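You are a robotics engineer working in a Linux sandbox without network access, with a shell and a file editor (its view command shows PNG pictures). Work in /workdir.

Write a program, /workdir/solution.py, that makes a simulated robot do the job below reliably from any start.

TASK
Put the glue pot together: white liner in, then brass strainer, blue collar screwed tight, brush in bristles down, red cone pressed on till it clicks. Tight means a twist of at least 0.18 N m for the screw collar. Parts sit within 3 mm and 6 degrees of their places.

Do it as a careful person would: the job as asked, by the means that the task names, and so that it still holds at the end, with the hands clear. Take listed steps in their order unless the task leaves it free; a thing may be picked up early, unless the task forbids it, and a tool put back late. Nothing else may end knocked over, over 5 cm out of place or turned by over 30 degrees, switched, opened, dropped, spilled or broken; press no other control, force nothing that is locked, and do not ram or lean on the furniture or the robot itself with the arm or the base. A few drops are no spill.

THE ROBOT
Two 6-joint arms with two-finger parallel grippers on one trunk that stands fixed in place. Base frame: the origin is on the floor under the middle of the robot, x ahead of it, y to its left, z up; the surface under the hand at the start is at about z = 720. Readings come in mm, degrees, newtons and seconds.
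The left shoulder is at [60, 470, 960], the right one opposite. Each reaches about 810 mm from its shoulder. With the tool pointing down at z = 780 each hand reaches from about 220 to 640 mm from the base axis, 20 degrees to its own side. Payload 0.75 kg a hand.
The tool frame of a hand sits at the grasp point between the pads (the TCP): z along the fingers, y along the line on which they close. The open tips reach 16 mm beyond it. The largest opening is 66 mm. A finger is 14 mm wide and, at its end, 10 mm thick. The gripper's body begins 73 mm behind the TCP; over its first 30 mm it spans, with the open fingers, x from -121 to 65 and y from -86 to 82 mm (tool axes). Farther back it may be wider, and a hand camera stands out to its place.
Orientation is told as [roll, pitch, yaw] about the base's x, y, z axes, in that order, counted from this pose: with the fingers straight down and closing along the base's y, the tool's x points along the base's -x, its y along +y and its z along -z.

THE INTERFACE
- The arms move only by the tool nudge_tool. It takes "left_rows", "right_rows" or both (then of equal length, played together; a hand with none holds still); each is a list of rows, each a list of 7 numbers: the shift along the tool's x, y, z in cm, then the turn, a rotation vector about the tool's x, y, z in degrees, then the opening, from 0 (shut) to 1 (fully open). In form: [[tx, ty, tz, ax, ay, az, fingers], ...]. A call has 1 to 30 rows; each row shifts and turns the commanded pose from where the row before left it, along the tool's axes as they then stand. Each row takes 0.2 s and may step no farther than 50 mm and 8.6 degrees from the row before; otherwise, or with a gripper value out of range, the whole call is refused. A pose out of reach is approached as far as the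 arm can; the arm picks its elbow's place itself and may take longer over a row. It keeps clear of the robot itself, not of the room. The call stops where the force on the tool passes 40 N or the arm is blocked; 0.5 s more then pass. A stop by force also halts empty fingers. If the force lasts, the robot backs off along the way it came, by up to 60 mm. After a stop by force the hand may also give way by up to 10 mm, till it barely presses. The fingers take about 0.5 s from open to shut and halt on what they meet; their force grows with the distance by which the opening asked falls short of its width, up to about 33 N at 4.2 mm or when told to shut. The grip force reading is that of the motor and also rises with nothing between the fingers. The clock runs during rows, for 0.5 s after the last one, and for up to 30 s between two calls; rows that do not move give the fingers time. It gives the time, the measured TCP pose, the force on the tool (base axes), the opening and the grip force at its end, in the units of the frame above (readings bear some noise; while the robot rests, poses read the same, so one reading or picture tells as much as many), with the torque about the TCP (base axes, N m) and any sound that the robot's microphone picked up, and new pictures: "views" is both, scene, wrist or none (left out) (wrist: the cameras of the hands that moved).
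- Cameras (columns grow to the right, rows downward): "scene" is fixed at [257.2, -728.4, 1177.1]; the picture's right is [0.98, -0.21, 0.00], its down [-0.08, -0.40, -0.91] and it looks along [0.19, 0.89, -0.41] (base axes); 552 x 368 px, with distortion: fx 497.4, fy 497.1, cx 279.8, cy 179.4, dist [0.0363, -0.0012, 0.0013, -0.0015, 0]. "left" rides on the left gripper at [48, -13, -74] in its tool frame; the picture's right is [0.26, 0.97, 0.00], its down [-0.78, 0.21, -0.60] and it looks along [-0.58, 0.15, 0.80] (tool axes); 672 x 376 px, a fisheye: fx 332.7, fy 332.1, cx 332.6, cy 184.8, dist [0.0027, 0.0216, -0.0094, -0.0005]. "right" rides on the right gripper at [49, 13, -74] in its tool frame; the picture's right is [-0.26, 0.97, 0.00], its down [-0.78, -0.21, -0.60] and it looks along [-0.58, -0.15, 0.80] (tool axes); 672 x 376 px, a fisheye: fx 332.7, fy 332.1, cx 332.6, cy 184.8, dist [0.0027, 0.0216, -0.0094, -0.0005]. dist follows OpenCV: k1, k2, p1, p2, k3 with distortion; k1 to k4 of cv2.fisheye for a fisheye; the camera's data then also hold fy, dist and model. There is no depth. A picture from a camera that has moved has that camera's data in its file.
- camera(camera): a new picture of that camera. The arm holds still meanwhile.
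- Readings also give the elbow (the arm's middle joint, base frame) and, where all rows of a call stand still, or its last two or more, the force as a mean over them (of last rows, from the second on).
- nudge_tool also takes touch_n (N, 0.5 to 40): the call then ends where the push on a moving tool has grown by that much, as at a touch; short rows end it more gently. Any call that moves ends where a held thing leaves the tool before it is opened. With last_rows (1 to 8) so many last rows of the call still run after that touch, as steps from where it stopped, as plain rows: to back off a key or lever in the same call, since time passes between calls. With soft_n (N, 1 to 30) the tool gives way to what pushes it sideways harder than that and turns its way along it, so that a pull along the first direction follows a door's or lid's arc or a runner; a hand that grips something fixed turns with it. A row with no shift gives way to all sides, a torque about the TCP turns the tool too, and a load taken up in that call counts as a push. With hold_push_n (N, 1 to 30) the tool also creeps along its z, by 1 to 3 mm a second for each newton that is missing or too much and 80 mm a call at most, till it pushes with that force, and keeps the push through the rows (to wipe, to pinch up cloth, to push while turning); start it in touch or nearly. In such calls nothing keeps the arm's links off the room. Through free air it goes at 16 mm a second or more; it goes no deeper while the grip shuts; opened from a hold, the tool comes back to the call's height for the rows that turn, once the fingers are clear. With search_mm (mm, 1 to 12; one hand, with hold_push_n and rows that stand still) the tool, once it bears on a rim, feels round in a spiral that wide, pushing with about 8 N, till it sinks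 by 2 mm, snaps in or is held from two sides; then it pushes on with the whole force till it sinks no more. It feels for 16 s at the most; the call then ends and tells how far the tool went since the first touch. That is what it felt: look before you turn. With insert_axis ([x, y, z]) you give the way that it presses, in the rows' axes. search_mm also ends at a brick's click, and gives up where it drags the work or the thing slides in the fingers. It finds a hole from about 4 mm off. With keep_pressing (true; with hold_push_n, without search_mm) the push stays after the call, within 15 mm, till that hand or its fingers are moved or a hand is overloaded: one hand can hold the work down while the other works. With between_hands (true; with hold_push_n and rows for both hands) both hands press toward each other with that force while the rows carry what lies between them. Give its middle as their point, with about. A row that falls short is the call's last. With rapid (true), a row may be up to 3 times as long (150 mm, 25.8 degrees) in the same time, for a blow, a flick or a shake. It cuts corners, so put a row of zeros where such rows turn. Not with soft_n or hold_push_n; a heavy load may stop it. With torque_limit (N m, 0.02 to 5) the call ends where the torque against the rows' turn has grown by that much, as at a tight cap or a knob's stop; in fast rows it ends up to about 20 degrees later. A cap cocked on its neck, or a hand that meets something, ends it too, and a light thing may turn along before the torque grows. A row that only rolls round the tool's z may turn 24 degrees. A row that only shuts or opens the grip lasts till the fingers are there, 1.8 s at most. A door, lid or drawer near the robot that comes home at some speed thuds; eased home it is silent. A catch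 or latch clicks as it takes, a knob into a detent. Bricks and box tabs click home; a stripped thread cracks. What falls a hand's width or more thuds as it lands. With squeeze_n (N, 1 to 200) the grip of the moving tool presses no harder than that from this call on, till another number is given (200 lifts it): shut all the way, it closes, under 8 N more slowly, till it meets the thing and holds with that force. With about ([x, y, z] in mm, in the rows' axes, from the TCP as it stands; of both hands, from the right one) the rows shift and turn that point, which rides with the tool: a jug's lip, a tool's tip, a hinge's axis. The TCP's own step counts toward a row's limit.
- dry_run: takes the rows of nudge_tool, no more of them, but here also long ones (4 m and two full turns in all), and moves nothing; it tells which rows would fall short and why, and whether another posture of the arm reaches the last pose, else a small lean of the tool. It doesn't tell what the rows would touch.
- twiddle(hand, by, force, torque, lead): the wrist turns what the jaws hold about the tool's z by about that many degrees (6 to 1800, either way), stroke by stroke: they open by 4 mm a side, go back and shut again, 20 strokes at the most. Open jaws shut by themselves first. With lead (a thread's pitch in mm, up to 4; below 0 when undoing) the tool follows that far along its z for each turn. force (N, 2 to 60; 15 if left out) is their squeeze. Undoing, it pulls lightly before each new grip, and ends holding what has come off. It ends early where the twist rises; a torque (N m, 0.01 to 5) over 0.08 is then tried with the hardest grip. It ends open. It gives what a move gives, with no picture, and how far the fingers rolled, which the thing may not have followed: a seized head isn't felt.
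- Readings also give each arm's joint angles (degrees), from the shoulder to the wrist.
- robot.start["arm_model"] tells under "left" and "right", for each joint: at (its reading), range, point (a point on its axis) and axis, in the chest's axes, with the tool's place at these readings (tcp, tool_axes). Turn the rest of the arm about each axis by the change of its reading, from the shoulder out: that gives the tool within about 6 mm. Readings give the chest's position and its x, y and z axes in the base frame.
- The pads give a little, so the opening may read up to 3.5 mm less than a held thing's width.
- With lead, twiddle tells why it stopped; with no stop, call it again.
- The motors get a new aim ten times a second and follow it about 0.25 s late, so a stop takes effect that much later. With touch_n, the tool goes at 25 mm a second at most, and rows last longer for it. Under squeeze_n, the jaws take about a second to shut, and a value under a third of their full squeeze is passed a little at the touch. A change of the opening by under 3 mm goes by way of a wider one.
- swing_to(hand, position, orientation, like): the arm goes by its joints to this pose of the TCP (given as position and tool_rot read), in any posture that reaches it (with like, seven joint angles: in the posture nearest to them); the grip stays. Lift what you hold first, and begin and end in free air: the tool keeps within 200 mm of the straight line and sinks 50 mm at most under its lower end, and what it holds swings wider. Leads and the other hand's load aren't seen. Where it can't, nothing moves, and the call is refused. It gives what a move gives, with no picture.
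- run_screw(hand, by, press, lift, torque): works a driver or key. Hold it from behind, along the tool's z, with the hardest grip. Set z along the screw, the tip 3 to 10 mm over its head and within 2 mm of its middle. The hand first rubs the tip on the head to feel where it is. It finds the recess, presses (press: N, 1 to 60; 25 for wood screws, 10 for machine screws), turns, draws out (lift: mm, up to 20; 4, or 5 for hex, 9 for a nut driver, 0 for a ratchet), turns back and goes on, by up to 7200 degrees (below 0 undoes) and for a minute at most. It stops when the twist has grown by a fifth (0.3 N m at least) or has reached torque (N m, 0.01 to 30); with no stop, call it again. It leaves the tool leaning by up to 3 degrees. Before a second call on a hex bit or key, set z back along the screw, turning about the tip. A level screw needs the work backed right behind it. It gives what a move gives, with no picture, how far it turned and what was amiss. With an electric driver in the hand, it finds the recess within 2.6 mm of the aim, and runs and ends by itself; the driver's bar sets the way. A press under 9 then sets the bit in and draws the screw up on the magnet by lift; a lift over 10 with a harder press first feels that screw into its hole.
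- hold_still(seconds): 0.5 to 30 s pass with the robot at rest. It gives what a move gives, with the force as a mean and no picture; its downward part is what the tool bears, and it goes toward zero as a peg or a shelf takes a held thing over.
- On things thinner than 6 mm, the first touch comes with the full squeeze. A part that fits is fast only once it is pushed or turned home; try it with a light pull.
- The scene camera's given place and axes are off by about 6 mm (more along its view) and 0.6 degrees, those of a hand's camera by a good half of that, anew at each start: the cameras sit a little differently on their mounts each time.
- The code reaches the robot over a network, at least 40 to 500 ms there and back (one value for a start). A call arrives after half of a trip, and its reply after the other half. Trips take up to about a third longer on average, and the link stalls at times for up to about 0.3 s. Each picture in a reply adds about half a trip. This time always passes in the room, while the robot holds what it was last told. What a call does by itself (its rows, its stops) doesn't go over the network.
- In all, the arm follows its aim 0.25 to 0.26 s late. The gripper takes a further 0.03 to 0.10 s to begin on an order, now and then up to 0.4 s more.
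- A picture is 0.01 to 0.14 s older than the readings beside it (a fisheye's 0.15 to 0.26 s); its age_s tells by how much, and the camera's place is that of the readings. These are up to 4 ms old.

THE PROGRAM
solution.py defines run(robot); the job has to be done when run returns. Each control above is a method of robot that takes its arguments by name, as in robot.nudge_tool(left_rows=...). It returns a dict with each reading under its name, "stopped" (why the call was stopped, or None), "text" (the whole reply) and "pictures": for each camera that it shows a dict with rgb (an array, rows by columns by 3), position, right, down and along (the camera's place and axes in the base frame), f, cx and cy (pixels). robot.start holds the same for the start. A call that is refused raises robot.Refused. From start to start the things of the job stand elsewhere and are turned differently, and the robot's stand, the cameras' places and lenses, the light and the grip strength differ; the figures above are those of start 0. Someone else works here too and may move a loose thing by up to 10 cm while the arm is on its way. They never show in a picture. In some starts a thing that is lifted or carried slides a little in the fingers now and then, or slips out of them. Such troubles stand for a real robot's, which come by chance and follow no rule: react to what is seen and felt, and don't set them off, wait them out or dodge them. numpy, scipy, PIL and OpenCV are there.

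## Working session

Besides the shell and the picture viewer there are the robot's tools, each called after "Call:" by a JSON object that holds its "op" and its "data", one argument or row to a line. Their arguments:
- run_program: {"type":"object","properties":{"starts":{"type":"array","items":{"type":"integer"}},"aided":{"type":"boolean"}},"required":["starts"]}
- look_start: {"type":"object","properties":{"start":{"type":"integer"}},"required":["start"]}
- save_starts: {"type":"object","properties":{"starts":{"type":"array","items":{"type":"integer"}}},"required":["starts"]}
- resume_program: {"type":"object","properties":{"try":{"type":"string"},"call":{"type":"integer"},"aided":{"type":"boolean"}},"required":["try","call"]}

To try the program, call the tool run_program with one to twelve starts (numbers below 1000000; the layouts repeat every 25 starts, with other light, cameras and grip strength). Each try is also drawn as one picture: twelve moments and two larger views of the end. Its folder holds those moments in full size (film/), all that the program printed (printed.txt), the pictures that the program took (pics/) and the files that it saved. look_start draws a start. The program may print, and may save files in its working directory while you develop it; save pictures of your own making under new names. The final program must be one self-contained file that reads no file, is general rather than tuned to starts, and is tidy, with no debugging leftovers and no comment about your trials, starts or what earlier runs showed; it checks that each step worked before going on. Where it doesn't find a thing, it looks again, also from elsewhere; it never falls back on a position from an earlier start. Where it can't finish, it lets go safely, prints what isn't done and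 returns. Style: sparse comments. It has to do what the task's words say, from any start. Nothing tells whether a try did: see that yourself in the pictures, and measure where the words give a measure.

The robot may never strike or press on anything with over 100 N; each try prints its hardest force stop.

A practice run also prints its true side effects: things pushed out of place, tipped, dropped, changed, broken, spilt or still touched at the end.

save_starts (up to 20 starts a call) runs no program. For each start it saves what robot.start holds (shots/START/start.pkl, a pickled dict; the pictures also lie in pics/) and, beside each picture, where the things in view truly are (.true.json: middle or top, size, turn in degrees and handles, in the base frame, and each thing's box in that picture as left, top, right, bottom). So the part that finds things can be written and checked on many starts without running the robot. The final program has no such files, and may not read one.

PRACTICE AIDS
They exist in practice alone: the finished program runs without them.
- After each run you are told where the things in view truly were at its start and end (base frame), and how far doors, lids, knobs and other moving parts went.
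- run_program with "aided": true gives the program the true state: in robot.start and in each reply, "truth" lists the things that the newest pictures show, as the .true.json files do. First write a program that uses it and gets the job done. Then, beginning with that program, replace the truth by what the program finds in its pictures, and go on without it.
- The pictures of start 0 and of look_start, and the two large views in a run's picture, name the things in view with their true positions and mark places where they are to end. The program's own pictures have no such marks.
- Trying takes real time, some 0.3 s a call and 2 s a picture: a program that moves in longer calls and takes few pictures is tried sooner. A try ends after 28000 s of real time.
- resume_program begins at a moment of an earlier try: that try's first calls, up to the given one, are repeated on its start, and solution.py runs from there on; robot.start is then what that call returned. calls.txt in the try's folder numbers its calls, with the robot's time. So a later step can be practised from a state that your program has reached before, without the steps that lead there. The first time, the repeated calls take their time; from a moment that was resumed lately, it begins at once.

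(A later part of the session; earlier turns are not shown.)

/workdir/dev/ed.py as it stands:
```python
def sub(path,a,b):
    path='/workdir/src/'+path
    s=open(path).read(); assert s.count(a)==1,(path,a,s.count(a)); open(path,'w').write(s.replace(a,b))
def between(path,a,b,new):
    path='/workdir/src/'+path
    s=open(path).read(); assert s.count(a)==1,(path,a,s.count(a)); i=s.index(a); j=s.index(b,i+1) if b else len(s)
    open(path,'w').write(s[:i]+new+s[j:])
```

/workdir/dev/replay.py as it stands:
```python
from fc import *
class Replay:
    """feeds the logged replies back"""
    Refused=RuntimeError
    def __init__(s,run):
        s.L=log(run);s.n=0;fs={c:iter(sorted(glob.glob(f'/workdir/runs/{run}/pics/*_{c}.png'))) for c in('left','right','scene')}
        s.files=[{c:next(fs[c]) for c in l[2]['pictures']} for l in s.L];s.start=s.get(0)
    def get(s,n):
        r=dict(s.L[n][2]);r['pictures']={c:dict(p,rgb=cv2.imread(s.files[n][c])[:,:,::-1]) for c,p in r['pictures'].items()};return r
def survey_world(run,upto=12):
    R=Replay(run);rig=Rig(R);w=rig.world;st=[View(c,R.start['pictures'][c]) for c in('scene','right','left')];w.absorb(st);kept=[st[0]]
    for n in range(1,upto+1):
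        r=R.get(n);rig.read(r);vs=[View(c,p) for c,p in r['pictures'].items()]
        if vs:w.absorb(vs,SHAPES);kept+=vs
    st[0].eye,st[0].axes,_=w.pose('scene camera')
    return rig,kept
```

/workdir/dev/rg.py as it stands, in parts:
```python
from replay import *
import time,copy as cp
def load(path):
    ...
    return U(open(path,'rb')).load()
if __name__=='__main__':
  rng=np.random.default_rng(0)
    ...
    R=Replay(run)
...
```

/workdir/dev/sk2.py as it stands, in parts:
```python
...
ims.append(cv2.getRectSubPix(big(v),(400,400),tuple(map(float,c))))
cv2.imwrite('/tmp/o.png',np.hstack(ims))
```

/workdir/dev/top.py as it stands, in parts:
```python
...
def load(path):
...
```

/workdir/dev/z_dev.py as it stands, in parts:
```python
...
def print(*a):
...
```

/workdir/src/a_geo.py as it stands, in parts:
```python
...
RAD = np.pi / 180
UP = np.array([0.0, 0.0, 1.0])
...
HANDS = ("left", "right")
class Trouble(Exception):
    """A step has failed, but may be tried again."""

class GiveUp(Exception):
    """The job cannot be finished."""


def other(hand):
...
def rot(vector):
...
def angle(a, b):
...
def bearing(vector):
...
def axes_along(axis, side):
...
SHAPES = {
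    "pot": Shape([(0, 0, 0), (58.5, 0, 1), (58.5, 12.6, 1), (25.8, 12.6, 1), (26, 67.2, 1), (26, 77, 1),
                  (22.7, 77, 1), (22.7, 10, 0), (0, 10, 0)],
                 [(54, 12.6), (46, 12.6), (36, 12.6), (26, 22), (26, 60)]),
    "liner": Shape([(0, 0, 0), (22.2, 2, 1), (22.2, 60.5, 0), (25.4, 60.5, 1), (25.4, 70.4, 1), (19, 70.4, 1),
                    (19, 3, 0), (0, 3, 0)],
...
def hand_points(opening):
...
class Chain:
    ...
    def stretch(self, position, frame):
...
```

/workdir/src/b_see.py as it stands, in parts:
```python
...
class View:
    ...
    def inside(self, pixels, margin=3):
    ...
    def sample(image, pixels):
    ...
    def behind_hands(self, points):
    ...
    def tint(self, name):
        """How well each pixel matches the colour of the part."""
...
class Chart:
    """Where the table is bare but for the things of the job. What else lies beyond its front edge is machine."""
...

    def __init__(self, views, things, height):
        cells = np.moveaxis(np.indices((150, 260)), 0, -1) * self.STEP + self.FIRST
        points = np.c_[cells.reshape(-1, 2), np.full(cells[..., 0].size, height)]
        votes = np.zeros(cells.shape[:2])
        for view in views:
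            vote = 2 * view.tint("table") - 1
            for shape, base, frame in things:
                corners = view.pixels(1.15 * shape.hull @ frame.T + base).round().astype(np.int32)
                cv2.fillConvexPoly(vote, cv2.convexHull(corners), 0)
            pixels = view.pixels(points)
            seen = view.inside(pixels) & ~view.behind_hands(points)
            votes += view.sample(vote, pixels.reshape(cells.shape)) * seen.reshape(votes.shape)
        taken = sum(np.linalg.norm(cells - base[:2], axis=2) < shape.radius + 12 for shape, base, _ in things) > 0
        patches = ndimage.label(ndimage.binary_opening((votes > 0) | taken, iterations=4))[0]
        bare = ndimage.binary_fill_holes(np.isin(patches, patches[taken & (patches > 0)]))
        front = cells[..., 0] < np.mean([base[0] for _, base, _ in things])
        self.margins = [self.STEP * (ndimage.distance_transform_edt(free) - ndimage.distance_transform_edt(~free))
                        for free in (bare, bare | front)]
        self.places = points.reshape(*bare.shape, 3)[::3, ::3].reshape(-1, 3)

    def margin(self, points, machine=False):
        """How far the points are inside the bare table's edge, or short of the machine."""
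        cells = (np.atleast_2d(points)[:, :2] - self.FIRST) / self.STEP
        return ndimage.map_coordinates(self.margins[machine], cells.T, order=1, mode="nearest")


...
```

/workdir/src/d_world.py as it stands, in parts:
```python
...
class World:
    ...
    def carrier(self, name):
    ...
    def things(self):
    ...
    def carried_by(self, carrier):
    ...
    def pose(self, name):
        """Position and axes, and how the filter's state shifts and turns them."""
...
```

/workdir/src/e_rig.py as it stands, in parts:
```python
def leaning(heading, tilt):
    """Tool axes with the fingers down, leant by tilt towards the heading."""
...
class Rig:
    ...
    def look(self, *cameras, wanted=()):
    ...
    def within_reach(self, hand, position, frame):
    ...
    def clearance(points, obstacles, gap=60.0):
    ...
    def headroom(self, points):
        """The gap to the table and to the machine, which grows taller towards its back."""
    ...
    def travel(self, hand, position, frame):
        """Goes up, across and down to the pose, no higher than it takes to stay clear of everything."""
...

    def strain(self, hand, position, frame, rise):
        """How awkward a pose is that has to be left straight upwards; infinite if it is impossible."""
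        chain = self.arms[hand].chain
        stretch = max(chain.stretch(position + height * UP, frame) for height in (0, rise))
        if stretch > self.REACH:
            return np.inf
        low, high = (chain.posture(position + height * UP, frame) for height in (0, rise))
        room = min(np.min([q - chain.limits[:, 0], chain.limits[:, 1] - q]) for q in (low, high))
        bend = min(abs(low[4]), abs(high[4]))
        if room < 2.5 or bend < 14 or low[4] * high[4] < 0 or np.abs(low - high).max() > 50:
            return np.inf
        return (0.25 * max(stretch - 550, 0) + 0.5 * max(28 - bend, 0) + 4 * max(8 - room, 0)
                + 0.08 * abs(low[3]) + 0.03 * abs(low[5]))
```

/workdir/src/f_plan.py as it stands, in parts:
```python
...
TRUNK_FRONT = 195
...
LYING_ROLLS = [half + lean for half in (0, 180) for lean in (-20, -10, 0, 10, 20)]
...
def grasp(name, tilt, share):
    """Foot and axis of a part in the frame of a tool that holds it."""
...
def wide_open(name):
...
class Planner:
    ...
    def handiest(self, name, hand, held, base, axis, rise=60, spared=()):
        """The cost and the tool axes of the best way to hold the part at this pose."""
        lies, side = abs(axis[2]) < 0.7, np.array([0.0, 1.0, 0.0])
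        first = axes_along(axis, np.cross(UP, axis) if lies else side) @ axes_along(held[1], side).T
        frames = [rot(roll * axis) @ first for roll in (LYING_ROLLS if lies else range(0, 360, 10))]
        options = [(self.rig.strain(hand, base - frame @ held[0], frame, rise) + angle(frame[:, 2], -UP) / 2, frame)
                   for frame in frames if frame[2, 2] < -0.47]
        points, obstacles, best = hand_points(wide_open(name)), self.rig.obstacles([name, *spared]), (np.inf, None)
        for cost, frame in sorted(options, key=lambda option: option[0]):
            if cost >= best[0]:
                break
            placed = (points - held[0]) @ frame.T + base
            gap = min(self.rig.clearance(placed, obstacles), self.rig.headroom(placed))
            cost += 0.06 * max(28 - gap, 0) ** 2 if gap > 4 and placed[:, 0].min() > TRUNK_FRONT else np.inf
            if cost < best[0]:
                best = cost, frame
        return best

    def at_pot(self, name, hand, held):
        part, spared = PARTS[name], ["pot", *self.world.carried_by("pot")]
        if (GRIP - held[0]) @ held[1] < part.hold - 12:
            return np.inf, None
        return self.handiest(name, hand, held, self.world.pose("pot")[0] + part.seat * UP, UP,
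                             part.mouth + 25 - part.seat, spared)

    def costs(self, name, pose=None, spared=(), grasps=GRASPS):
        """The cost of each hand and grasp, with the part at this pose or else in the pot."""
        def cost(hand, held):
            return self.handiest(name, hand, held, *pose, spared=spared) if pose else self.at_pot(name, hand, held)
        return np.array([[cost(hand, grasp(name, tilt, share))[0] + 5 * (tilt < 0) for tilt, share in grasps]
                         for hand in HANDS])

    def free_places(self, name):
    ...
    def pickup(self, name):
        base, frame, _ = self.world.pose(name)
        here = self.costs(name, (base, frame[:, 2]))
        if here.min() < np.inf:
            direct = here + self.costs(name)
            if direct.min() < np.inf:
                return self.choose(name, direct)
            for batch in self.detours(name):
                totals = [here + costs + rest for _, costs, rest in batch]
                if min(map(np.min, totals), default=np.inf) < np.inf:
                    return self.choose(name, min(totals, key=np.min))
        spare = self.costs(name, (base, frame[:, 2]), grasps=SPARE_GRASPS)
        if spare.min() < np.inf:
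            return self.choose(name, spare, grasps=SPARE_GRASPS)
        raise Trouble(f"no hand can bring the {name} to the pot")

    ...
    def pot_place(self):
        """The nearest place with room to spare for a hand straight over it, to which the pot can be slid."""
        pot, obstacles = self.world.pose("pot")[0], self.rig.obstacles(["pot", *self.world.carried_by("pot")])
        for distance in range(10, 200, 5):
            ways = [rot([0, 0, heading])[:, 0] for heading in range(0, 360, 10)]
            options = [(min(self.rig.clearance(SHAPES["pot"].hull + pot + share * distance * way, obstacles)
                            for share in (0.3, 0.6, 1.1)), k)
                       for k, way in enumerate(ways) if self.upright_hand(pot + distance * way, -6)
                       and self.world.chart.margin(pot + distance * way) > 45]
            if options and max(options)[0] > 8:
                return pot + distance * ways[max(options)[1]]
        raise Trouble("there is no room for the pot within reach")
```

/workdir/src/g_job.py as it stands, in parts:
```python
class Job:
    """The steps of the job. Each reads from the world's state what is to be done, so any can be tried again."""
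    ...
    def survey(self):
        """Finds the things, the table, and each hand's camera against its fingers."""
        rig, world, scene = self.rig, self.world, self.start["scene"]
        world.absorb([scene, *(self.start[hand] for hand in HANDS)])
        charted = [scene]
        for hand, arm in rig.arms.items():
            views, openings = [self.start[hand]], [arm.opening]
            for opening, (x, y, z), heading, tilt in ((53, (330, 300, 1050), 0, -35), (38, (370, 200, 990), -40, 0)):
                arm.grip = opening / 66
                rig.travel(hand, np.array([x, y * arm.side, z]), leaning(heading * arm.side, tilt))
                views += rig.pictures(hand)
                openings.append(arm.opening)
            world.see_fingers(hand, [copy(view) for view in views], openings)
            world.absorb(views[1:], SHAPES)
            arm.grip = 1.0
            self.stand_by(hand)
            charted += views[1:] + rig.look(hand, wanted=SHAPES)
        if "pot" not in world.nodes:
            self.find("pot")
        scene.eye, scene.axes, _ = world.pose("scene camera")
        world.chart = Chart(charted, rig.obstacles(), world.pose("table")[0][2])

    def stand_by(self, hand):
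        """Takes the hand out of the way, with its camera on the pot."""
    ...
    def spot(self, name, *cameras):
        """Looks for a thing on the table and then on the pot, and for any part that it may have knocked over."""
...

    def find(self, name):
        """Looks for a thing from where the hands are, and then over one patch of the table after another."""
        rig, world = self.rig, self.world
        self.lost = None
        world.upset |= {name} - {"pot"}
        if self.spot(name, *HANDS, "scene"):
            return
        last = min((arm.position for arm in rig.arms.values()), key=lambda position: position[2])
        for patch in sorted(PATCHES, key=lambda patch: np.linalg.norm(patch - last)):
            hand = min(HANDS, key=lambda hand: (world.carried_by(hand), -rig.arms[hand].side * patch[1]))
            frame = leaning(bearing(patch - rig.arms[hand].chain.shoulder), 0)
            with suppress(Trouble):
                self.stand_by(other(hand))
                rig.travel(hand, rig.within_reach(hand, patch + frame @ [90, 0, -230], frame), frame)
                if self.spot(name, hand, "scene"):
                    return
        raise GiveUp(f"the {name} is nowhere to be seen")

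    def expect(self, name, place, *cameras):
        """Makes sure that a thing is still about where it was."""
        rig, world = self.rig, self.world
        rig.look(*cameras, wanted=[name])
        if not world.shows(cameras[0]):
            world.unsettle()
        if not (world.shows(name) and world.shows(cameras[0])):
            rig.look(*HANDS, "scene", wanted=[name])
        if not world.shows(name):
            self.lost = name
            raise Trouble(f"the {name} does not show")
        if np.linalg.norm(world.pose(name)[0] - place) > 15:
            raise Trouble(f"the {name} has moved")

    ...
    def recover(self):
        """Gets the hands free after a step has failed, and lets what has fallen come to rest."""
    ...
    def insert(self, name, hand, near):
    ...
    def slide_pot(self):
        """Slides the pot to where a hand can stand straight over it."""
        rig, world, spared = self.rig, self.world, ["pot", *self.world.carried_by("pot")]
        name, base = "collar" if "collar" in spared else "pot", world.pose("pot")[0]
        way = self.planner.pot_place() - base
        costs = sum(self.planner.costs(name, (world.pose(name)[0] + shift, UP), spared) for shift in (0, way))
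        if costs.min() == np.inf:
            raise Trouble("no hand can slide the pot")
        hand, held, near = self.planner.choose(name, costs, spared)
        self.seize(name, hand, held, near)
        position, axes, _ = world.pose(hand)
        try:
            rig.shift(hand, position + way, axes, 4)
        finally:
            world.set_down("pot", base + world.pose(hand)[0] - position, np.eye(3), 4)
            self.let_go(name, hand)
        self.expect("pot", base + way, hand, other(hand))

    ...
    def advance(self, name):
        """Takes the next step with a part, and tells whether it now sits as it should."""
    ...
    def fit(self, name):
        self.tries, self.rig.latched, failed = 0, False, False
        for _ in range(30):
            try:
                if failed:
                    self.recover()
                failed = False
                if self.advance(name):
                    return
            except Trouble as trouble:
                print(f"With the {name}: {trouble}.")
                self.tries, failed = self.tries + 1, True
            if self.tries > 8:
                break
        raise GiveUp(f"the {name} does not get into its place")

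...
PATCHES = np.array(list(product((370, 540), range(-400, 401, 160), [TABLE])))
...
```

Call:
{"op": "run_program", "data": {
  "starts": [34,26,33],
  "aided": true
}}

```text
start 34: the program ran to its end; ended at 54 s after 12 calls; force stops 0; side effects: none; picture: runs/028_start34/film.png
truly, at the start (base frame, mm): glue pot middle [504.0, 66.0, 759.0], turned -106.0 degrees; liner middle [639.0, 135.0, 755.0], turned 29.0 degrees; strainer middle [595.0, 219.0, 755.0], turned -155.0 degrees; pot brush middle [471.0, 268.0, 777.0], turned -166.0 degrees; screw collar middle [496.0, -144.0, 740.0], turned 108.0 degrees; cone cap middle [619.0, -107.0, 748.0], turned -1.0 degrees; gluer switch middle [732.0, 305.0, 831.0], turned to -45.0 degrees (shut -45.0, open 45.0); belt switch middle [732.0, 362.0, 831.0], turned to -45.0 degrees (shut -45.0, open 45.0); belt speed dial middle [732.0, 419.0, 831.0], turned to -45.0 degrees (shut -45.0, open 45.0); heater switch middle [732.0, 476.0, 831.0], turned to -45.0 degrees (shut -45.0, open 45.0); temperature dial middle [732.0, 533.0, 831.0], turned to 0.0 degrees (shut -45.0, open 45.0); brush holder middle [642.0, 40.0, 749.0], turned -90.0 degrees
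truly, at the end (base frame, mm): glue pot middle [504.0, 66.0, 759.0], turned -106.0 degrees; liner middle [639.0, 135.0, 755.0], turned 29.0 degrees; strainer middle [595.0, 219.0, 755.0], turned -155.0 degrees; pot brush middle [471.0, 268.0, 777.0], turned -166.0 degrees; screw collar middle [496.0, -144.0, 740.0], turned 108.0 degrees; cone cap middle [619.0, -107.0, 748.0], turned -1.0 degrees; belt switch middle [732.0, 362.0, 831.0], turned to -45.0 degrees (shut -45.0, open 45.0); belt speed dial middle [732.0, 419.0, 831.0], turned to -45.0 degrees (shut -45.0, open 45.0); gluer switch middle [732.0, 305.0, 831.0], turned to -45.0 degrees (shut -45.0, open 45.0); heater switch middle [732.0, 476.0, 831.0], turned to -45.0 degrees (shut -45.0, open 45.0); temperature dial middle [732.0, 533.0, 831.0], turned to 0.0 degrees (shut -45.0, open 45.0)
truly, parts that move: gluer switch turns from -45 (shut) to 45 (open) degrees: -45 at the start, -45 to -45 on the way, -45 at the end; belt switch turns from -45 (shut) to 45 (open) degrees: -45 at the start, -45 to -45 on the way, -45 at the end; belt speed dial turns from -45 (shut) to 45 (open) degrees: -45 at the start, -45 to -45 on the way, -45 at the end; heater switch turns from -45 (shut) to 45 (open) degrees: -45 at the start, -45 to -45 on the way, -45 at the end; temperature dial turns from -45 (shut) to 45 (open) degrees: 0 at the start, 0 to 0 on the way, 0 at the end
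With the liner: no hand can bring the liner to the pot.
With the liner: no hand can bring the liner to the pot.
With the liner: no hand can bring the liner to the pot.
With the liner: no hand can bring the liner to the pot.
With the liner: no hand can bring the liner to the pot.
With the liner: no hand can bring the liner to the pot.
With the liner: no hand can bring the liner to the pot.
With the liner: no hand can bring the liner to the pot.
With the liner: no hand can bring the liner to the pot.
Giving up: the liner does not get into its place.
Not done: liner, strainer, collar, brush, cone.
real 71 cpu 34 calls 12

start 26: the program ran to its end; ended at 579 s after 200 calls; force stops 0; side effects: none; picture: runs/028_start26/film.png
truly, at the start (base frame, mm): glue pot middle [359.0, 35.0, 759.0], turned -81.0 degrees; liner middle [495.0, 143.0, 755.0], turned -8.0 degrees; strainer middle [436.0, 223.0, 755.0], turned -126.0 degrees; pot brush middle [329.0, -109.0, 777.0], turned -15.0 degrees; screw collar middle [492.0, -49.0, 740.0], turned -70.0 degrees; cone cap middle [403.0, -137.0, 748.0], turned -76.0 degrees; brush holder middle [492.0, 40.0, 749.0], turned -90.0 degrees; gluer switch middle [582.0, 305.0, 831.0], turned to -45.0 degrees (shut -45.0, open 45.0); belt switch middle [582.0, 362.0, 831.0], turned to -45.0 degrees (shut -45.0, open 45.0); belt speed dial middle [582.0, 419.0, 831.0], turned to -45.0 degrees (shut -45.0, open 45.0)
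truly, at the end (base frame, mm): glue pot middle [360.0, 34.0, 759.0], turned -81.0 degrees; screw collar middle [360.0, 34.0, 810.0], turned -57.0 degrees; cone cap middle [360.0, 34.0, 849.0], turned -67.0 degrees; belt switch middle [582.0, 362.0, 831.0], turned to -45.0 degrees (shut -45.0, open 45.0); belt speed dial middle [582.0, 419.0, 831.0], turned to -45.0 degrees (shut -45.0, open 45.0); gluer switch middle [582.0, 305.0, 831.0], turned to -45.0 degrees (shut -45.0, open 45.0); heater switch middle [582.0, 476.0, 831.0], turned to -45.0 degrees (shut -45.0, open 45.0); temperature dial middle [582.0, 533.0, 831.0], turned to 0.0 degrees (shut -45.0, open 45.0); brush holder middle [492.0, 40.0, 749.0], turned -90.0 degrees
truly, parts that move: gluer switch turns from -45 (shut) to 45 (open) degrees: -45 at the start, -45 to -45 on the way, -45 at the end; belt switch turns from -45 (shut) to 45 (open) degrees: -45 at the start, -45 to -45 on the way, -45 at the end; belt speed dial turns from -45 (shut) to 45 (open) degrees: -45 at the start, -45 to -45 on the way, -45 at the end; heater switch turns from -45 (shut) to 45 (open) degrees: -45 at the start, -45 to -45 on the way, -45 at the end; temperature dial turns from -45 (shut) to 45 (open) degrees: 0 at the start, 0 to 0 on the way, 0 at the end
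The glue pot is put together.
real 540 cpu 99 calls 200

start 33: the program ran to its end; ended at 632 s after 217 calls; force stops 0; side effects: none; picture: runs/028_start33/film.png
truly, at the start (base frame, mm): glue pot middle [486.0, -71.0, 759.0], turned -2.0 degrees; liner middle [488.0, 180.0, 755.0], turned 74.0 degrees; strainer middle [581.0, 76.0, 755.0], turned 62.0 degrees; pot brush middle [498.0, 108.0, 777.0], turned 3.0 degrees; screw collar middle [502.0, -270.0, 740.0], turned 59.0 degrees; cone cap middle [613.0, -88.0, 748.0], turned -78.0 degrees; brush holder middle [592.0, -10.0, 749.0], turned -90.0 degrees; gluer switch middle [682.0, 255.0, 831.0], turned to -45.0 degrees (shut -45.0, open 45.0); belt switch middle [682.0, 312.0, 831.0], turned to -45.0 degrees (shut -45.0, open 45.0)
truly, at the end (base frame, mm): glue pot middle [487.0, -70.0, 759.0], turned -3.0 degrees; screw collar middle [487.0, -70.0, 810.0], turned 75.0 degrees; cone cap middle [487.0, -70.0, 849.0], turned -79.0 degrees; belt speed dial middle [682.0, 369.0, 831.0], turned to -45.0 degrees (shut -45.0, open 45.0); heater switch middle [682.0, 426.0, 831.0], turned to -45.0 degrees (shut -45.0, open 45.0); belt switch middle [682.0, 312.0, 831.0], turned to -45.0 degrees (shut -45.0, open 45.0); temperature dial middle [682.0, 483.0, 831.0], turned to 0.0 degrees (shut -45.0, open 45.0); gluer switch middle [682.0, 255.0, 831.0], turned to -45.0 degrees (shut -45.0, open 45.0)
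truly, parts that move: gluer switch turns from -45 (shut) to 45 (open) degrees: -45 at the start, -45 to -45 on the way, -45 at the end; belt switch turns from -45 (shut) to 45 (open) degrees: -45 at the start, -45 to -45 on the way, -45 at the end; belt speed dial turns from -45 (shut) to 45 (open) degrees: -45 at the start, -45 to -45 on the way, -45 at the end; heater switch turns from -45 (shut) to 45 (open) degrees: -45 at the start, -45 to -45 on the way, -45 at the end; temperature dial turns from -45 (shut) to 45 (open) degrees: 0 at the start, 0 to 0 on the way, 0 at the end
The glue pot is put together.
real 547 cpu 84 calls 217
```

```bash
cd /workdir; cut -c1-260 runs/028_start34/debug.txt | head -40; cd dev; cat > ch2.py <<'EOF'
# ch2.py RUN: replays the survey and draws the chart
from rg import *
def surveyed(run):
    R=Replay(run)
    class Rb:
        start=R.start;Refused=RuntimeError;n=0
        def nudge_tool(s,**k):
            s.n+=1;return R.get(s.n)
    j=Job(Rb());j.survey();j.rig.robot=None;return j
def chart_image(j):
    w=j.world;C=w.chart;im=np.zeros((150,260,3),np.uint8);im[C.margins[1]>0]=(60,60,60);im[C.margins[0]>0]=(130,130,130)
    im=cv2.resize(im,None,fx=4,fy=4,interpolation=cv2.INTER_NEAREST)
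    for n in w.things():
        p=(w.pose(n)[0][:2]-C.FIRST)/5*4;cv2.circle(im,(int(p[1]),int(p[0])),int(SHAPES[n].radius*.8),(0,0,255),1);cv2.putText(im,n[:3],(int(p[1])-12,int(p[0])),0,.4,(0,255,255))
    return im
if __name__=='__main__':
    j=surveyed(sys.argv[1]);w=j.world
    for n in w.things():print(n,w.pose(n)[0],w.pose(n)[1][:,2])
    pickle.dump((w.chart.margins),open('/tmp/m.pkl','wb'))
    b,f,_=w.pose('liner');np.set_printoptions(precision=0);print(j.planner.costs('liner',(b,f[:,2])));print(j.planner.costs('liner'))
    cv2.imwrite('/tmp/o.png',chart_image(j))
EOF
OMP_NUM_THREADS=1 python ch2.py 028_start34
```

```text
    see #0 s:pot(152,0.91,1.2) s:str(63,0.77,1.1) s:col(90,0.95,0.9) s:bru(41,0.93,1.7) l:pot(248,0.89,3.2) l:str(108,0.90,2.4) l:bru(95,0.91,3.3) r:col(126,0.89,1.2) r:con(44,1.00,0.7) r:hol(84,0.88,1.5)
        pot*[505.   66.3 720.8][0. 0.]
#1 t9.2 nudge l n13  p[ 331.8  304.1 1051.1] F[ 1.7 -0.5 -4. ] Tz0.06 op52.9/0.0 
#3 t14.3 nudge l n15  p[372.3 205.8 989.7] F[ 7.4 -6.6  1. ] Tz0.01 op38.1/0.1 
cam before [ 50.7  -8.6 -73.1]
cam after [ 52.8  -9.4 -71.5]
    see #4 l:pot(248,0.89,1.4) l:lin(82,0.90,0.9) l:bru(102,0.86,1.8) l:con(34,1.00,1.6) l:hol(100,0.86,1.7)
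        pot*[505.9  62.3 719.8][-0.  0.] T[-1.9  3.6  0.7]t0y-106
#5 t27.1 nudge l n16  p[354.1 375.1 985.7] F[ 7.7 -2.   2. ] Tz-0.03 op65.9/0.0 
    see #6 l:pot(235,0.80,1.5) l:lin(100,0.91,0.7) l:str(88,0.82,2.4) l:col(85,0.83,1.6) l:bru(94,0.89,1.2) l:con(37,1.00,1.7) l:hol(81,0.82,1.6)
        pot*[507.5  62.1 718.6][-0.  0.] T[-3.5  3.9  1.9]t0y-106
#7 t34.0 nudge r n18  p[ 325.  -296.5 1052.3] F[8.9 4.3 1.9] Tz-0.06 op53.2/0.1 
#9 t39.1 nudge r n15  p[ 362.9 -195.5  988.9] F[7.1 6.7 1.2] Tz-0.02 op38.2/0.0 
cam before [ 47.1  14.7 -75.2]
cam after [ 48.5  13.2 -78. ]
    see #10 r:lin(65,0.92,2.0) r:col(166,0.90,1.9) r:con(56,1.00,0.9) r:hol(92,0.88,1.1)
        pot?[506.7  60.6 719.1][-0.  0.] T[-2.7  5.4  1.4]t0y-106
#11 t52.4 nudge r n18  p[ 361.3 -366.   992.8] F[6.3 1.9 2.1] Tz0.07 op65.8/0.0 
    see #12 r:pot(197,0.86,0.9) r:lin(79,0.86,2.1) r:str(64,0.81,0.9) r:col(136,0.92,1.7) r:bru(58,0.80,2.0) r:con(46,1.00,1.3) r:hol(78,0.88,1.2)
        pot*[506.6  60.5 720.1][-0.   0.1] T[-2.6  5.5  0.4]t0y-106
With the liner: no hand can bring the liner to the pot.
With the liner: no hand can bring the liner to the pot.
With the liner: no hand can bring the liner to the pot.
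With the liner: no hand can bring the liner to the pot.
With the liner: no hand can bring the liner to the pot.
With the liner: no hand can bring the liner to the pot.
With the liner: no hand can bring the liner to the pot.
With the liner: no hand can bring the liner to the pot.
With the liner: no hand can bring the liner to the pot.
Giving up: the liner does not get into its place.
Not done: liner, strainer, collar, brush, cone.
real 71 cpu 34 calls 12
pot [506.61  60.46 720.14] [-0.  0.  1.]
liner [642.49 128.22 720.06] [-0. -0.  1.]
strainer [599.08 212.19 720.06] [-0.  0.  1.]
collar [ 496.91 -150.77  720.06] [-0.  0.  1.]
brush [474.5  262.39 720.08] [-0. -0.  1.]
cone [ 620.34 -113.92  720.06] [-0.  0.  1.]
holder [644.66  32.91 720.09] [-0.  0.  1.]
[[inf inf inf inf inf inf inf inf inf inf inf inf inf inf inf inf inf inf inf inf inf inf inf inf inf inf inf inf inf inf inf inf]
 [inf inf inf inf inf inf inf inf inf inf inf inf inf inf inf inf inf inf inf inf inf inf inf inf inf inf inf inf inf inf inf inf]]
[[inf inf inf inf inf inf 42. 34. 26. 22. inf inf 15. 13. 11. 13. 15. 22. 26. 30. 33. 36. 37. inf inf inf inf inf inf inf inf inf]
 [inf inf inf inf inf inf 44. 37. inf inf inf inf inf inf inf inf inf 26. 25. 28. 34. 37. 40. inf inf inf inf inf inf inf inf inf]]
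```

View /tmp/o.png

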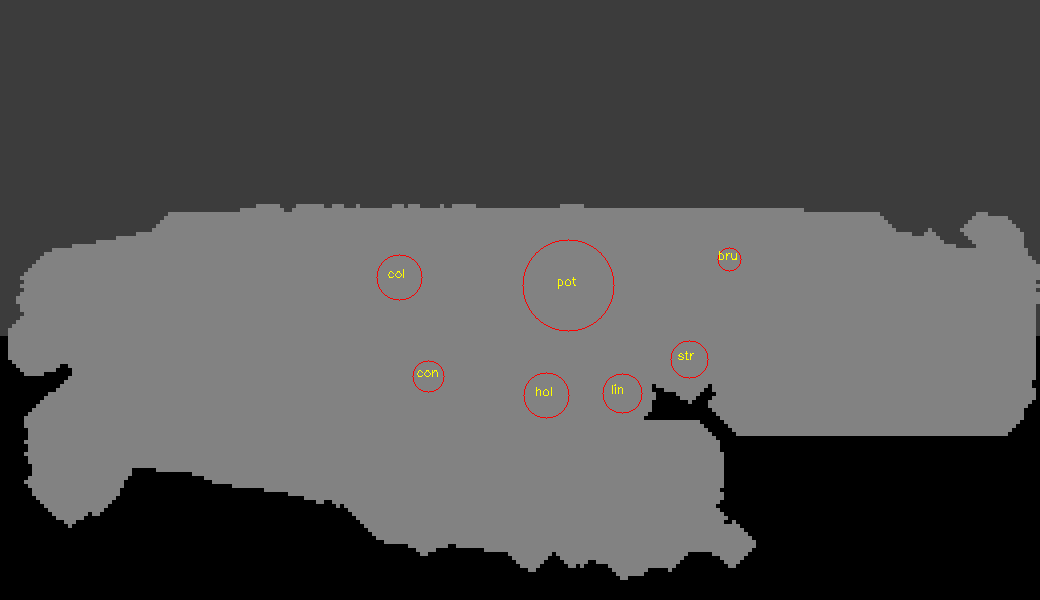

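View /workdir/runs/027_start26/film.png

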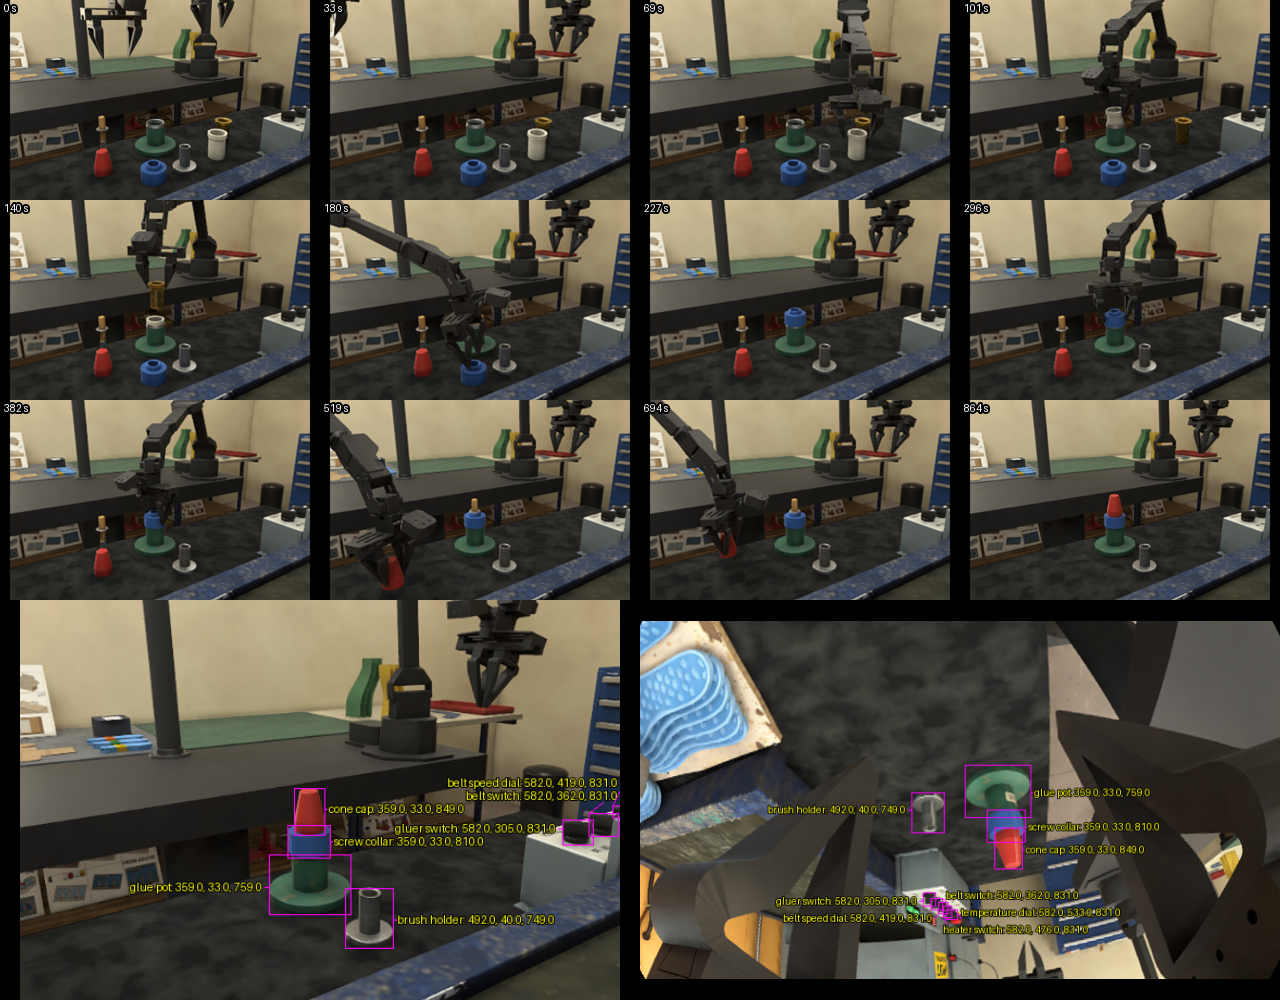

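```bash
cd /workdir; grep "STEP\|seating" runs/028_start26/debug.txt runs/028_start33/debug.txt -h | tr -s ' ' | tr '\n' ';' | cut -c1-3500; echo; cat > dev/pp.py <<'EOF'
# pp.py RUN: where the hand cameras were in a run without a log
import sys,json,glob
out=[];last={}
for f in sorted(glob.glob(f'/workdir/runs/{sys.argv[1]}/pics/*.json')):
    if 'true' in f or 'scene' in f:continue
    d=json.load(open(f));h=f.split('_')[-1][0];p=[round(v) for v in d['position']]
    if last.get(h)!=p:out.append(f"{f.split('/')[-1][:3]}{h}{p[0]},{p[1]},{p[2]}")
    last[h]=p
print(' '.join(out))
EOF
python dev/pp.py 027_start26
```

```text
STEP pick liner left;STEP insert liner left; seating liner [67.2 0.7 0.3]; seating liner [29. 1.2 0.3]; seating liner [14.7 1.2 0.2]; seating liner [7. 1.2 0.3]; seating liner [6.3 1.2 0.2]; seating liner [-0.2 0.2 0.4];STEP pick strainer left;STEP insert strainer left; seating strainer [67. 0.9 0.2]; seating strainer [6.9 1.9 0.2]; seating strainer [6.7 1.7 0.3]; seating strainer [-0.5 0.7 0.6];STEP pick collar right;STEP insert collar right; seating collar [31.9 1.1 0.1]; seating collar [17.4 3.1 0.4]; seating collar [17.4 3.2 0.4]; seating collar [5.2 0.2 0.7]; seating collar [5.5 0.2 0.1]; seating collar [5.8 0.3 0.5];STEP stroke left; seating collar [5.8 0.3 0.5]; seating collar [4.5 0.1 0. ];STEP stroke left; seating collar [4.5 0.1 0. ]; seating collar [2.8 0.1 0.1];STEP stroke left; seating collar [2.8 0.1 0.1]; seating collar [1.2 0.2 0.2];STEP stroke left; seating collar [1.2 0.2 0.2]; seating collar [0.2 0.1 0.1];STEP pick brush right;STEP insert brush right; seating brush [1.4 0.7 0.2]; seating brush [0.7 0.9 0.1];STEP pick cone right;STEP put_down cone right;STEP pick cone right;STEP insert cone right; seating cone [-0.4 0.4 0.2]; seating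 cone [-0.1 0.4 0.3];STEP pick liner left;STEP insert liner left; seating liner [66. 1.1 0.4]; seating liner [22.9 1.6 0.5]; seating liner [10.4 2.1 0.9]; seating liner [10. 1.3 0.9]; seating liner [0.1 0.7 0.1];STEP pick strainer left;STEP insert strainer left; seating strainer [69. 1.9 0.1]; seating strainer [5.2 1.4 1.2]; seating strainer [4.8 1.5 1. ]; seating strainer [-4.5 2. 3.7];STEP push_home strainer; seating strainer [-4.5 2. 3.7]; seating strainer [-0.8 0.9 0.2];STEP pick collar right;STEP insert collar right; seating collar [31.3 0.8 0.5]; seating collar [25. 1.8 0.8]; seating collar [25. 1.9 0.8]; seating collar [9.1 3. 3.4]; seating collar [9.5 3.1 1.7]; seating collar [5.9 0.8 0.4];STEP stroke right; seating collar [5.9 0.8 0.4]; seating collar [4.6 0.4 0.1];STEP stroke right; seating collar [4.6 0.4 0.1]; seating collar [3. 0.3 0.2];STEP stroke right; seating collar [3. 0.3 0.2]; seating collar [1.3 0.1 0.2];STEP stroke right; seating collar [1.3 0.1 0.2]; seating collar [0.3 0.2 0.2];STEP pick brush left;STEP insert brush left; seating brush [0.8 0.5 0.4]; seating brush [0.3 0.2 0.2];STEP pick cone right;STEP insert cone right; seating cone [0.6 1.1 0.3]; seating cone [1.6 0.4 0.3];STEP push_home cone; seating cone [1.6 0.4 0.3]; seating cone [-0.1 0.3 0.2];

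000l294,230,1142 000r301,-49,1072 003l339,286,1149 005l331,218,1067 009l349,436,1046 012r334,-286,1134 014r326,-219,1062 018r350,-446,1039 021l451,151,913 023l450,155,891 026l448,154,866 029l448,153,890 033l320,69,972 033r348,-446,1040 036l320,67,948 042l321,67,892 042r348,-447,1041 046l315,65,919 046r348,-447,1042 049l398,200,914 051l398,202,893 054l398,199,870 057l398,198,893 060l322,66,990 063l318,60,962 066l318,58,903 070l312,56,927 074r412,-83,857 077r430,-78,840 079r431,-76,801 082r429,-76,826 085l345,437,1044 085r314,-9,926 089r312,-10,902 091l345,436,1045 091r312,-10,875 095r310,-10,934 104l392,-3,928 104r346,-447,1034 111l408,43,944 111r346,-447,1035 118l391,-2,927 118r345,-447,1036 125l409,42,945 133l392,-4,927 141l407,42,945 141r345,-447,1037 148l392,-3,923 163l340,82,943 167r272,-148,937 169r277,-143,918 171r278,-144,887 174r278,-145,910 178l354,434,1042 178r314,-5,1027 181l354,434,1043 181r312,-7,999 190l354,434,1044 190r314,-7,917 194r313,-4,967 196r354,-171,888 200r357,-168,869 202r358,-164,812 205r357,-165,834 208r402,-229,838 213r399,-230,883 215r392,-230,888 217r397,-228,870 219r396,-229,812 223r395,-229,834 225r302,-185,840 231r301,-188,881 233r298,-190,888 235r302,-186,869 237r304,-185,812 240r303,-187,834 243r301,-187,838 249r300,-188,882 251r296,-194,887 253r299,-188,870 255r303,-189,810 258r300,-191,834 261r302,-184,839 266r303,-185,881 268r298,-192,886 271r300,-187,868 273r303,-186,813 276r303,-188,835 279r302,-184,841 284r302,-186,878 286r298,-191,889 289r300,-185,868 292r301,-185,868 294r303,-185,812 297r301,-187,835 301l353,434,1045 301r319,2,983 303r318,1,958 308r317,0,924 310r318,1,910 313r316,1,984 321l322,61,978 321r349,-447,1037 324l322,60,990 324r348,-447,1037
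```

```bash
cd /workdir; grep -n "PLAN\|STATE\|STEP" runs/028_start26/debug.txt | tail -16 | cut -c1-200; cd dev; cat > q.py <<'EOF'
from rg import *
np.set_printoptions(precision=0)
fs=sorted(glob.glob('/workdir/runs/028_start26/state*.pkl'),key=lambda f:int(f.split('state')[1][:-4]))
for f in fs[-6:-2]:
    j=load(f);w=j.world;P=j.planner;print(f[-12:],w.carrier('cone'),w.pose('cone')[0],w.pose('pot')[0])
    if w.carrier('cone')=='table':
        b,fr,_=w.pose('cone');print(P.costs('cone',(b,fr[:,2]))[1,6:23]);print(P.costs('cone')[1,6:23])
    else:
        held=j.held('cone');print(held[0],held[1]/RAD,P.at_pot('cone','right',held)[0])
        base=w.pose('pot')[0]+100*UP;side=np.array([0,1.,0]);first=axes_along(UP,side)@axes_along(held[1],side).T
        for roll in range(0,360,10):
            fr=rot(roll*UP)@first;pl=(hand_points(62)-held[0])@fr.T+base;s=j.rig.strain('right',base-fr@held[0],fr,69.1)
            if s<np.inf:print(roll,round(s),pl[:,0].min(),j.rig.arms['right'].chain.stretch(base-fr@held[0]+69*UP,fr))
EOF
OMP_NUM_THREADS=1 python q.py
```

```text
261:STEP pick brush right
280:  STATE 143
281:STEP insert brush right
310:  STATE 158
314:  STATE 159
315:PLAN cone right grasp (5, None) cost 16 heading 50
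316:STEP pick cone right
334:  STATE 168
335:STEP put_down cone right
347:  STATE 175
348:PLAN cone right grasp (10, None) cost 17 heading 30
349:STEP pick cone right
367:  STATE 184
368:STEP insert cone right
392:  STATE 197
396:  STATE 198
state159.pkl table [ 400. -135.  723.] [357.  36. 722.]
[inf inf 24. 13.  0.  3.  6. 10. 16. 21. 24. 26. 29. 31. 29. 37. inf]
[42. 34. 26. 19. inf 13. 11.  9. 10. 13. 15. 21. 26. 30. 33. 36. 38.]
state168.pkl right [ 400. -136.  747.] [357.  36. 723.]
[ 4. -0. 21.] [ -5.   1. -57.] inf
state175.pkl table [ 451. -215.  723.] [357.  36. 723.]
[inf inf 23. 13.  0.  3.  6. 10. 16. 20. 23. 26. 28. 30. 28. 35. inf]
[42. 34. 26. 19. inf inf 11.  9. 10. 13. 15. 21. 26. 30. 33. 36. 38.]
state184.pkl right [ 450. -216.  747.] [357.  36. 723.]
[ 8. -0. 21.] [-10.  -1. -56.] 11.615713113741709
10 12 275.80021588159235 589.1846820558417
20 11 274.3259940521214 585.0372770408737
30 9 269.5325645772958 581.5402334026155
40 8 261.8588603336073 578.8124289697192
50 7 257.07770212491357 576.9481290195927
60 7 255.334363024003 576.0125510852921
70 7 256.6818135072845 576.0386701432649
80 8 261.0791119736665 577.0255633615559
90 9 268.2356689446383 578.9384567906231
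100 10 264.2567903981728 581.7104693482136
110 11 262.7123027069022 585.2458833004276
120 13 264.0344296359765 589.4246360253456
```

```bash
cd /workdir/dev; cat > /tmp/e6.py <<'EOF'
import sys; sys.path.insert(0,'/workdir/dev')
from ed import *
between('b_see.py','    def __init__(self, views, things, height):','    def margin(self, points','''    def __init__(self, height):
        self.cells = np.moveaxis(np.indices((150, 260)), 0, -1) * self.STEP + self.FIRST
        self.points = np.dstack([self.cells, np.full(self.cells.shape[:2], height)])
        self.places = self.points[::3, ::3].reshape(-1, 3)
        self.votes, self.margins = np.zeros(self.cells.shape[:2]), None

    def add(self, views, things):
        for view in views:
            vote = 2 * view.tint("table") - 1
            for shape, base, frame in things:
                corners = view.pixels(1.15 * shape.hull @ frame.T + base).round().astype(np.int32)
                cv2.fillConvexPoly(vote, cv2.convexHull(corners), 0)
            pixels, hidden = view.pixels(self.points), view.behind_hands(self.points.reshape(-1, 3))
            self.votes += view.sample(vote, pixels) * view.inside(pixels) * ~hidden.reshape(self.votes.shape)
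        taken = sum(np.linalg.norm(self.cells - base[:2], axis=2) < shape.radius + 12 for shape, base, _ in things) > 0
        patches = ndimage.label(ndimage.binary_opening((self.votes > 0) | taken, iterations=4))[0]
        bare = np.isin(patches, patches[taken & (patches > 0)])
        bare = ndimage.binary_fill_holes(bare | ndimage.binary_closing(bare, np.ones((3, 3)), iterations=6))
        front = self.cells[..., 0] < np.mean([base[0] for _, base, _ in things])
        self.margins = [self.STEP * (ndimage.distance_transform_edt(free) - ndimage.distance_transform_edt(~free))
                        for free in (bare, bare | front)]

''')
sub('g_job.py','''        world.chart = Chart(charted, rig.obstacles(), world.pose("table")[0][2])
''','''        world.chart = Chart(world.pose("table")[0][2])
        world.chart.add(charted, rig.obstacles())
''')
between('g_job.py','    def find(self, name):','    def expect(self','''    def overlook(self, place):
        """Takes a hand's camera over a place on the table, and returns that hand."""
        rig, world = self.rig, self.world
        hand = min(HANDS, key=lambda hand: (world.carried_by(hand), -rig.arms[hand].side * place[1]))
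        frame = leaning(bearing(place - rig.arms[hand].chain.shoulder), 0)
        self.stand_by(other(hand))
        rig.travel(hand, rig.within_reach(hand, place + frame @ [90, 0, -230], frame), frame)
        return hand

    def find(self, name):
        """Looks for a thing from where the hands are, and then over one patch of the table after another."""
        self.lost = None
        self.world.upset |= {name} - {"pot"}
        if self.spot(name, *HANDS, "scene"):
            return
        last = min((arm.position for arm in self.rig.arms.values()), key=lambda position: position[2])
        for patch in sorted(PATCHES, key=lambda patch: np.linalg.norm(patch - last)):
            with suppress(Trouble):
                if self.spot(name, self.overlook(patch), "scene"):
                    return
        raise GiveUp(f"the {name} is nowhere to be seen")

    def reconsider(self, place):
        """Looks at the surroundings of a place where no way was found, each time from another side."""
        hand = self.overlook(place + rot([0, 0, 140 * self.tries]) @ [40, 0, 0])
        self.world.chart.add(self.rig.look(hand, wanted=self.world.carried_by("table")), self.rig.obstacles())

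''')
sub('a_geo.py','''class GiveUp(Exception):''','''class NoWay(Trouble):
    """Going by what has been seen so far, there is no way to do a step."""


class GiveUp(Exception):''')
sub('f_plan.py','raise Trouble(f"no hand can bring','raise NoWay(f"no hand can bring')
sub('f_plan.py','raise Trouble("there is no room for the pot','raise NoWay("there is no room for the pot')
sub('g_job.py','raise Trouble("no hand can slide','raise NoWay("no hand can slide')
between('g_job.py','''        self.tries, self.rig.latched, failed = 0, False, False''','''        raise GiveUp(f"the {name} does not get into''','''        self.tries, self.rig.latched, failure = 0, False, None
        for _ in range(30):
            try:
                if failure:
                    self.recover()
                if isinstance(failure, NoWay):
                    self.reconsider(failure.place)
                failure = None
                if self.advance(name):
                    return
            except Trouble as trouble:
                print(f"With the {name}: {trouble}.")
                self.tries, failure = self.tries + 1, trouble
            if self.tries > 8:
                break
''')
sub('a_geo.py','''    """Going by what has been seen so far, there is no way to do a step."""
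''','''    """Going by what has been seen so far, there is no way to do a step at this place."""

    def __init__(self, reason, place):
        super().__init__(reason)
        self.place = place
''')
sub('f_plan.py','bring the {name} to the pot")','bring the {name} to the pot", base)')
sub('f_plan.py','for the pot within reach")','for the pot within reach", pot)')
sub('g_job.py','no hand can slide the pot")','no hand can slide the pot", base)')
# margins
sub('e_rig.py','def strain(self, hand, position, frame, rise):','def strain(self, hand, position, frame, rise, leeway=0):')
sub('e_rig.py','        if stretch > self.REACH:','        if stretch > self.REACH + leeway:')
sub('e_rig.py','if room < 2.5 or bend < 14 or','if room < 2.5 or bend < 14 - leeway or')
between('f_plan.py','''        """The cost and the tool axes of the best way''','''    def at_pot(''','''        """The cost and the tool axes of the best way to hold the part at this pose, with leeway once it is held."""
        lies, side, leeway = abs(axis[2]) < 0.7, np.array([0.0, 1.0, 0.0]), 6 * (self.world.carrier(name) == hand)
        first = axes_along(axis, np.cross(UP, axis) if lies else side) @ axes_along(held[1], side).T
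        frames = [rot(roll * axis) @ first for roll in (LYING_ROLLS if lies else range(0, 360, 10))]
        options = [(self.rig.strain(hand, base - frame @ held[0], frame, rise, leeway) + lean / 2, frame)
                   for frame in frames if (lean := angle(frame[:, 2], -UP)) < 62 + leeway]
        points, obstacles, best = hand_points(wide_open(name)), self.rig.obstacles([name, *spared]), (np.inf, None)
        for cost, frame in sorted(options, key=lambda option: option[0]):
            if cost >= best[0]:
                break
            placed = (points - held[0]) @ frame.T + base
            gap = min(self.rig.clearance(placed, obstacles), self.rig.headroom(placed))
            free = gap > 4 - leeway / 3 and placed[:, 0].min() > TRUNK_FRONT - leeway
            cost += 0.06 * max(28 - gap, 0) ** 2 if free else np.inf
            if cost < best[0]:
                best = cost, frame
        return best

''')
sub('f_plan.py','''        return np.array([[cost(hand, grasp(name, tilt, share))[0] + 5 * (tilt < 0) for tilt, share in grasps]
                         for hand in HANDS])
''','''        table = np.array([[cost(hand, grasp(name, tilt, share))[0] + 5 * (tilt < 0) for tilt, share in grasps]
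                          for hand in HANDS])
        brink = ndimage.binary_dilation(table == np.inf, np.ones((1, 3)))
        return table + (0 if pose else 10 * brink)
''')
EOF
python /tmp/e6.py; sed -i 's/^    pickle.dump((w.chart.margins.*//' ch2.py; python --version; OMP_NUM_THREADS=1 python ch2.py 028_start34 | tail -4
```

```text
Python 3.13.15
[[inf inf inf inf inf inf inf 47. 32. inf inf inf inf inf inf inf 26. 28. 34. 49. 61. inf inf inf inf inf inf inf inf inf inf inf]
 [inf inf inf inf inf inf inf inf inf inf inf inf inf inf inf inf inf inf inf inf inf inf inf inf inf inf inf inf inf inf inf inf]]
[[inf inf inf inf inf inf 52. 34. 26. 32. inf inf 25. 13. 11. 13. 15. 22. 26. 30. 33. 36. 47. inf inf inf inf inf inf inf inf inf]
 [inf inf inf inf inf inf 54. 47. inf inf inf inf inf inf inf inf inf 36. 25. 28. 34. 37. 50. inf inf inf inf inf inf inf inf inf]]
```

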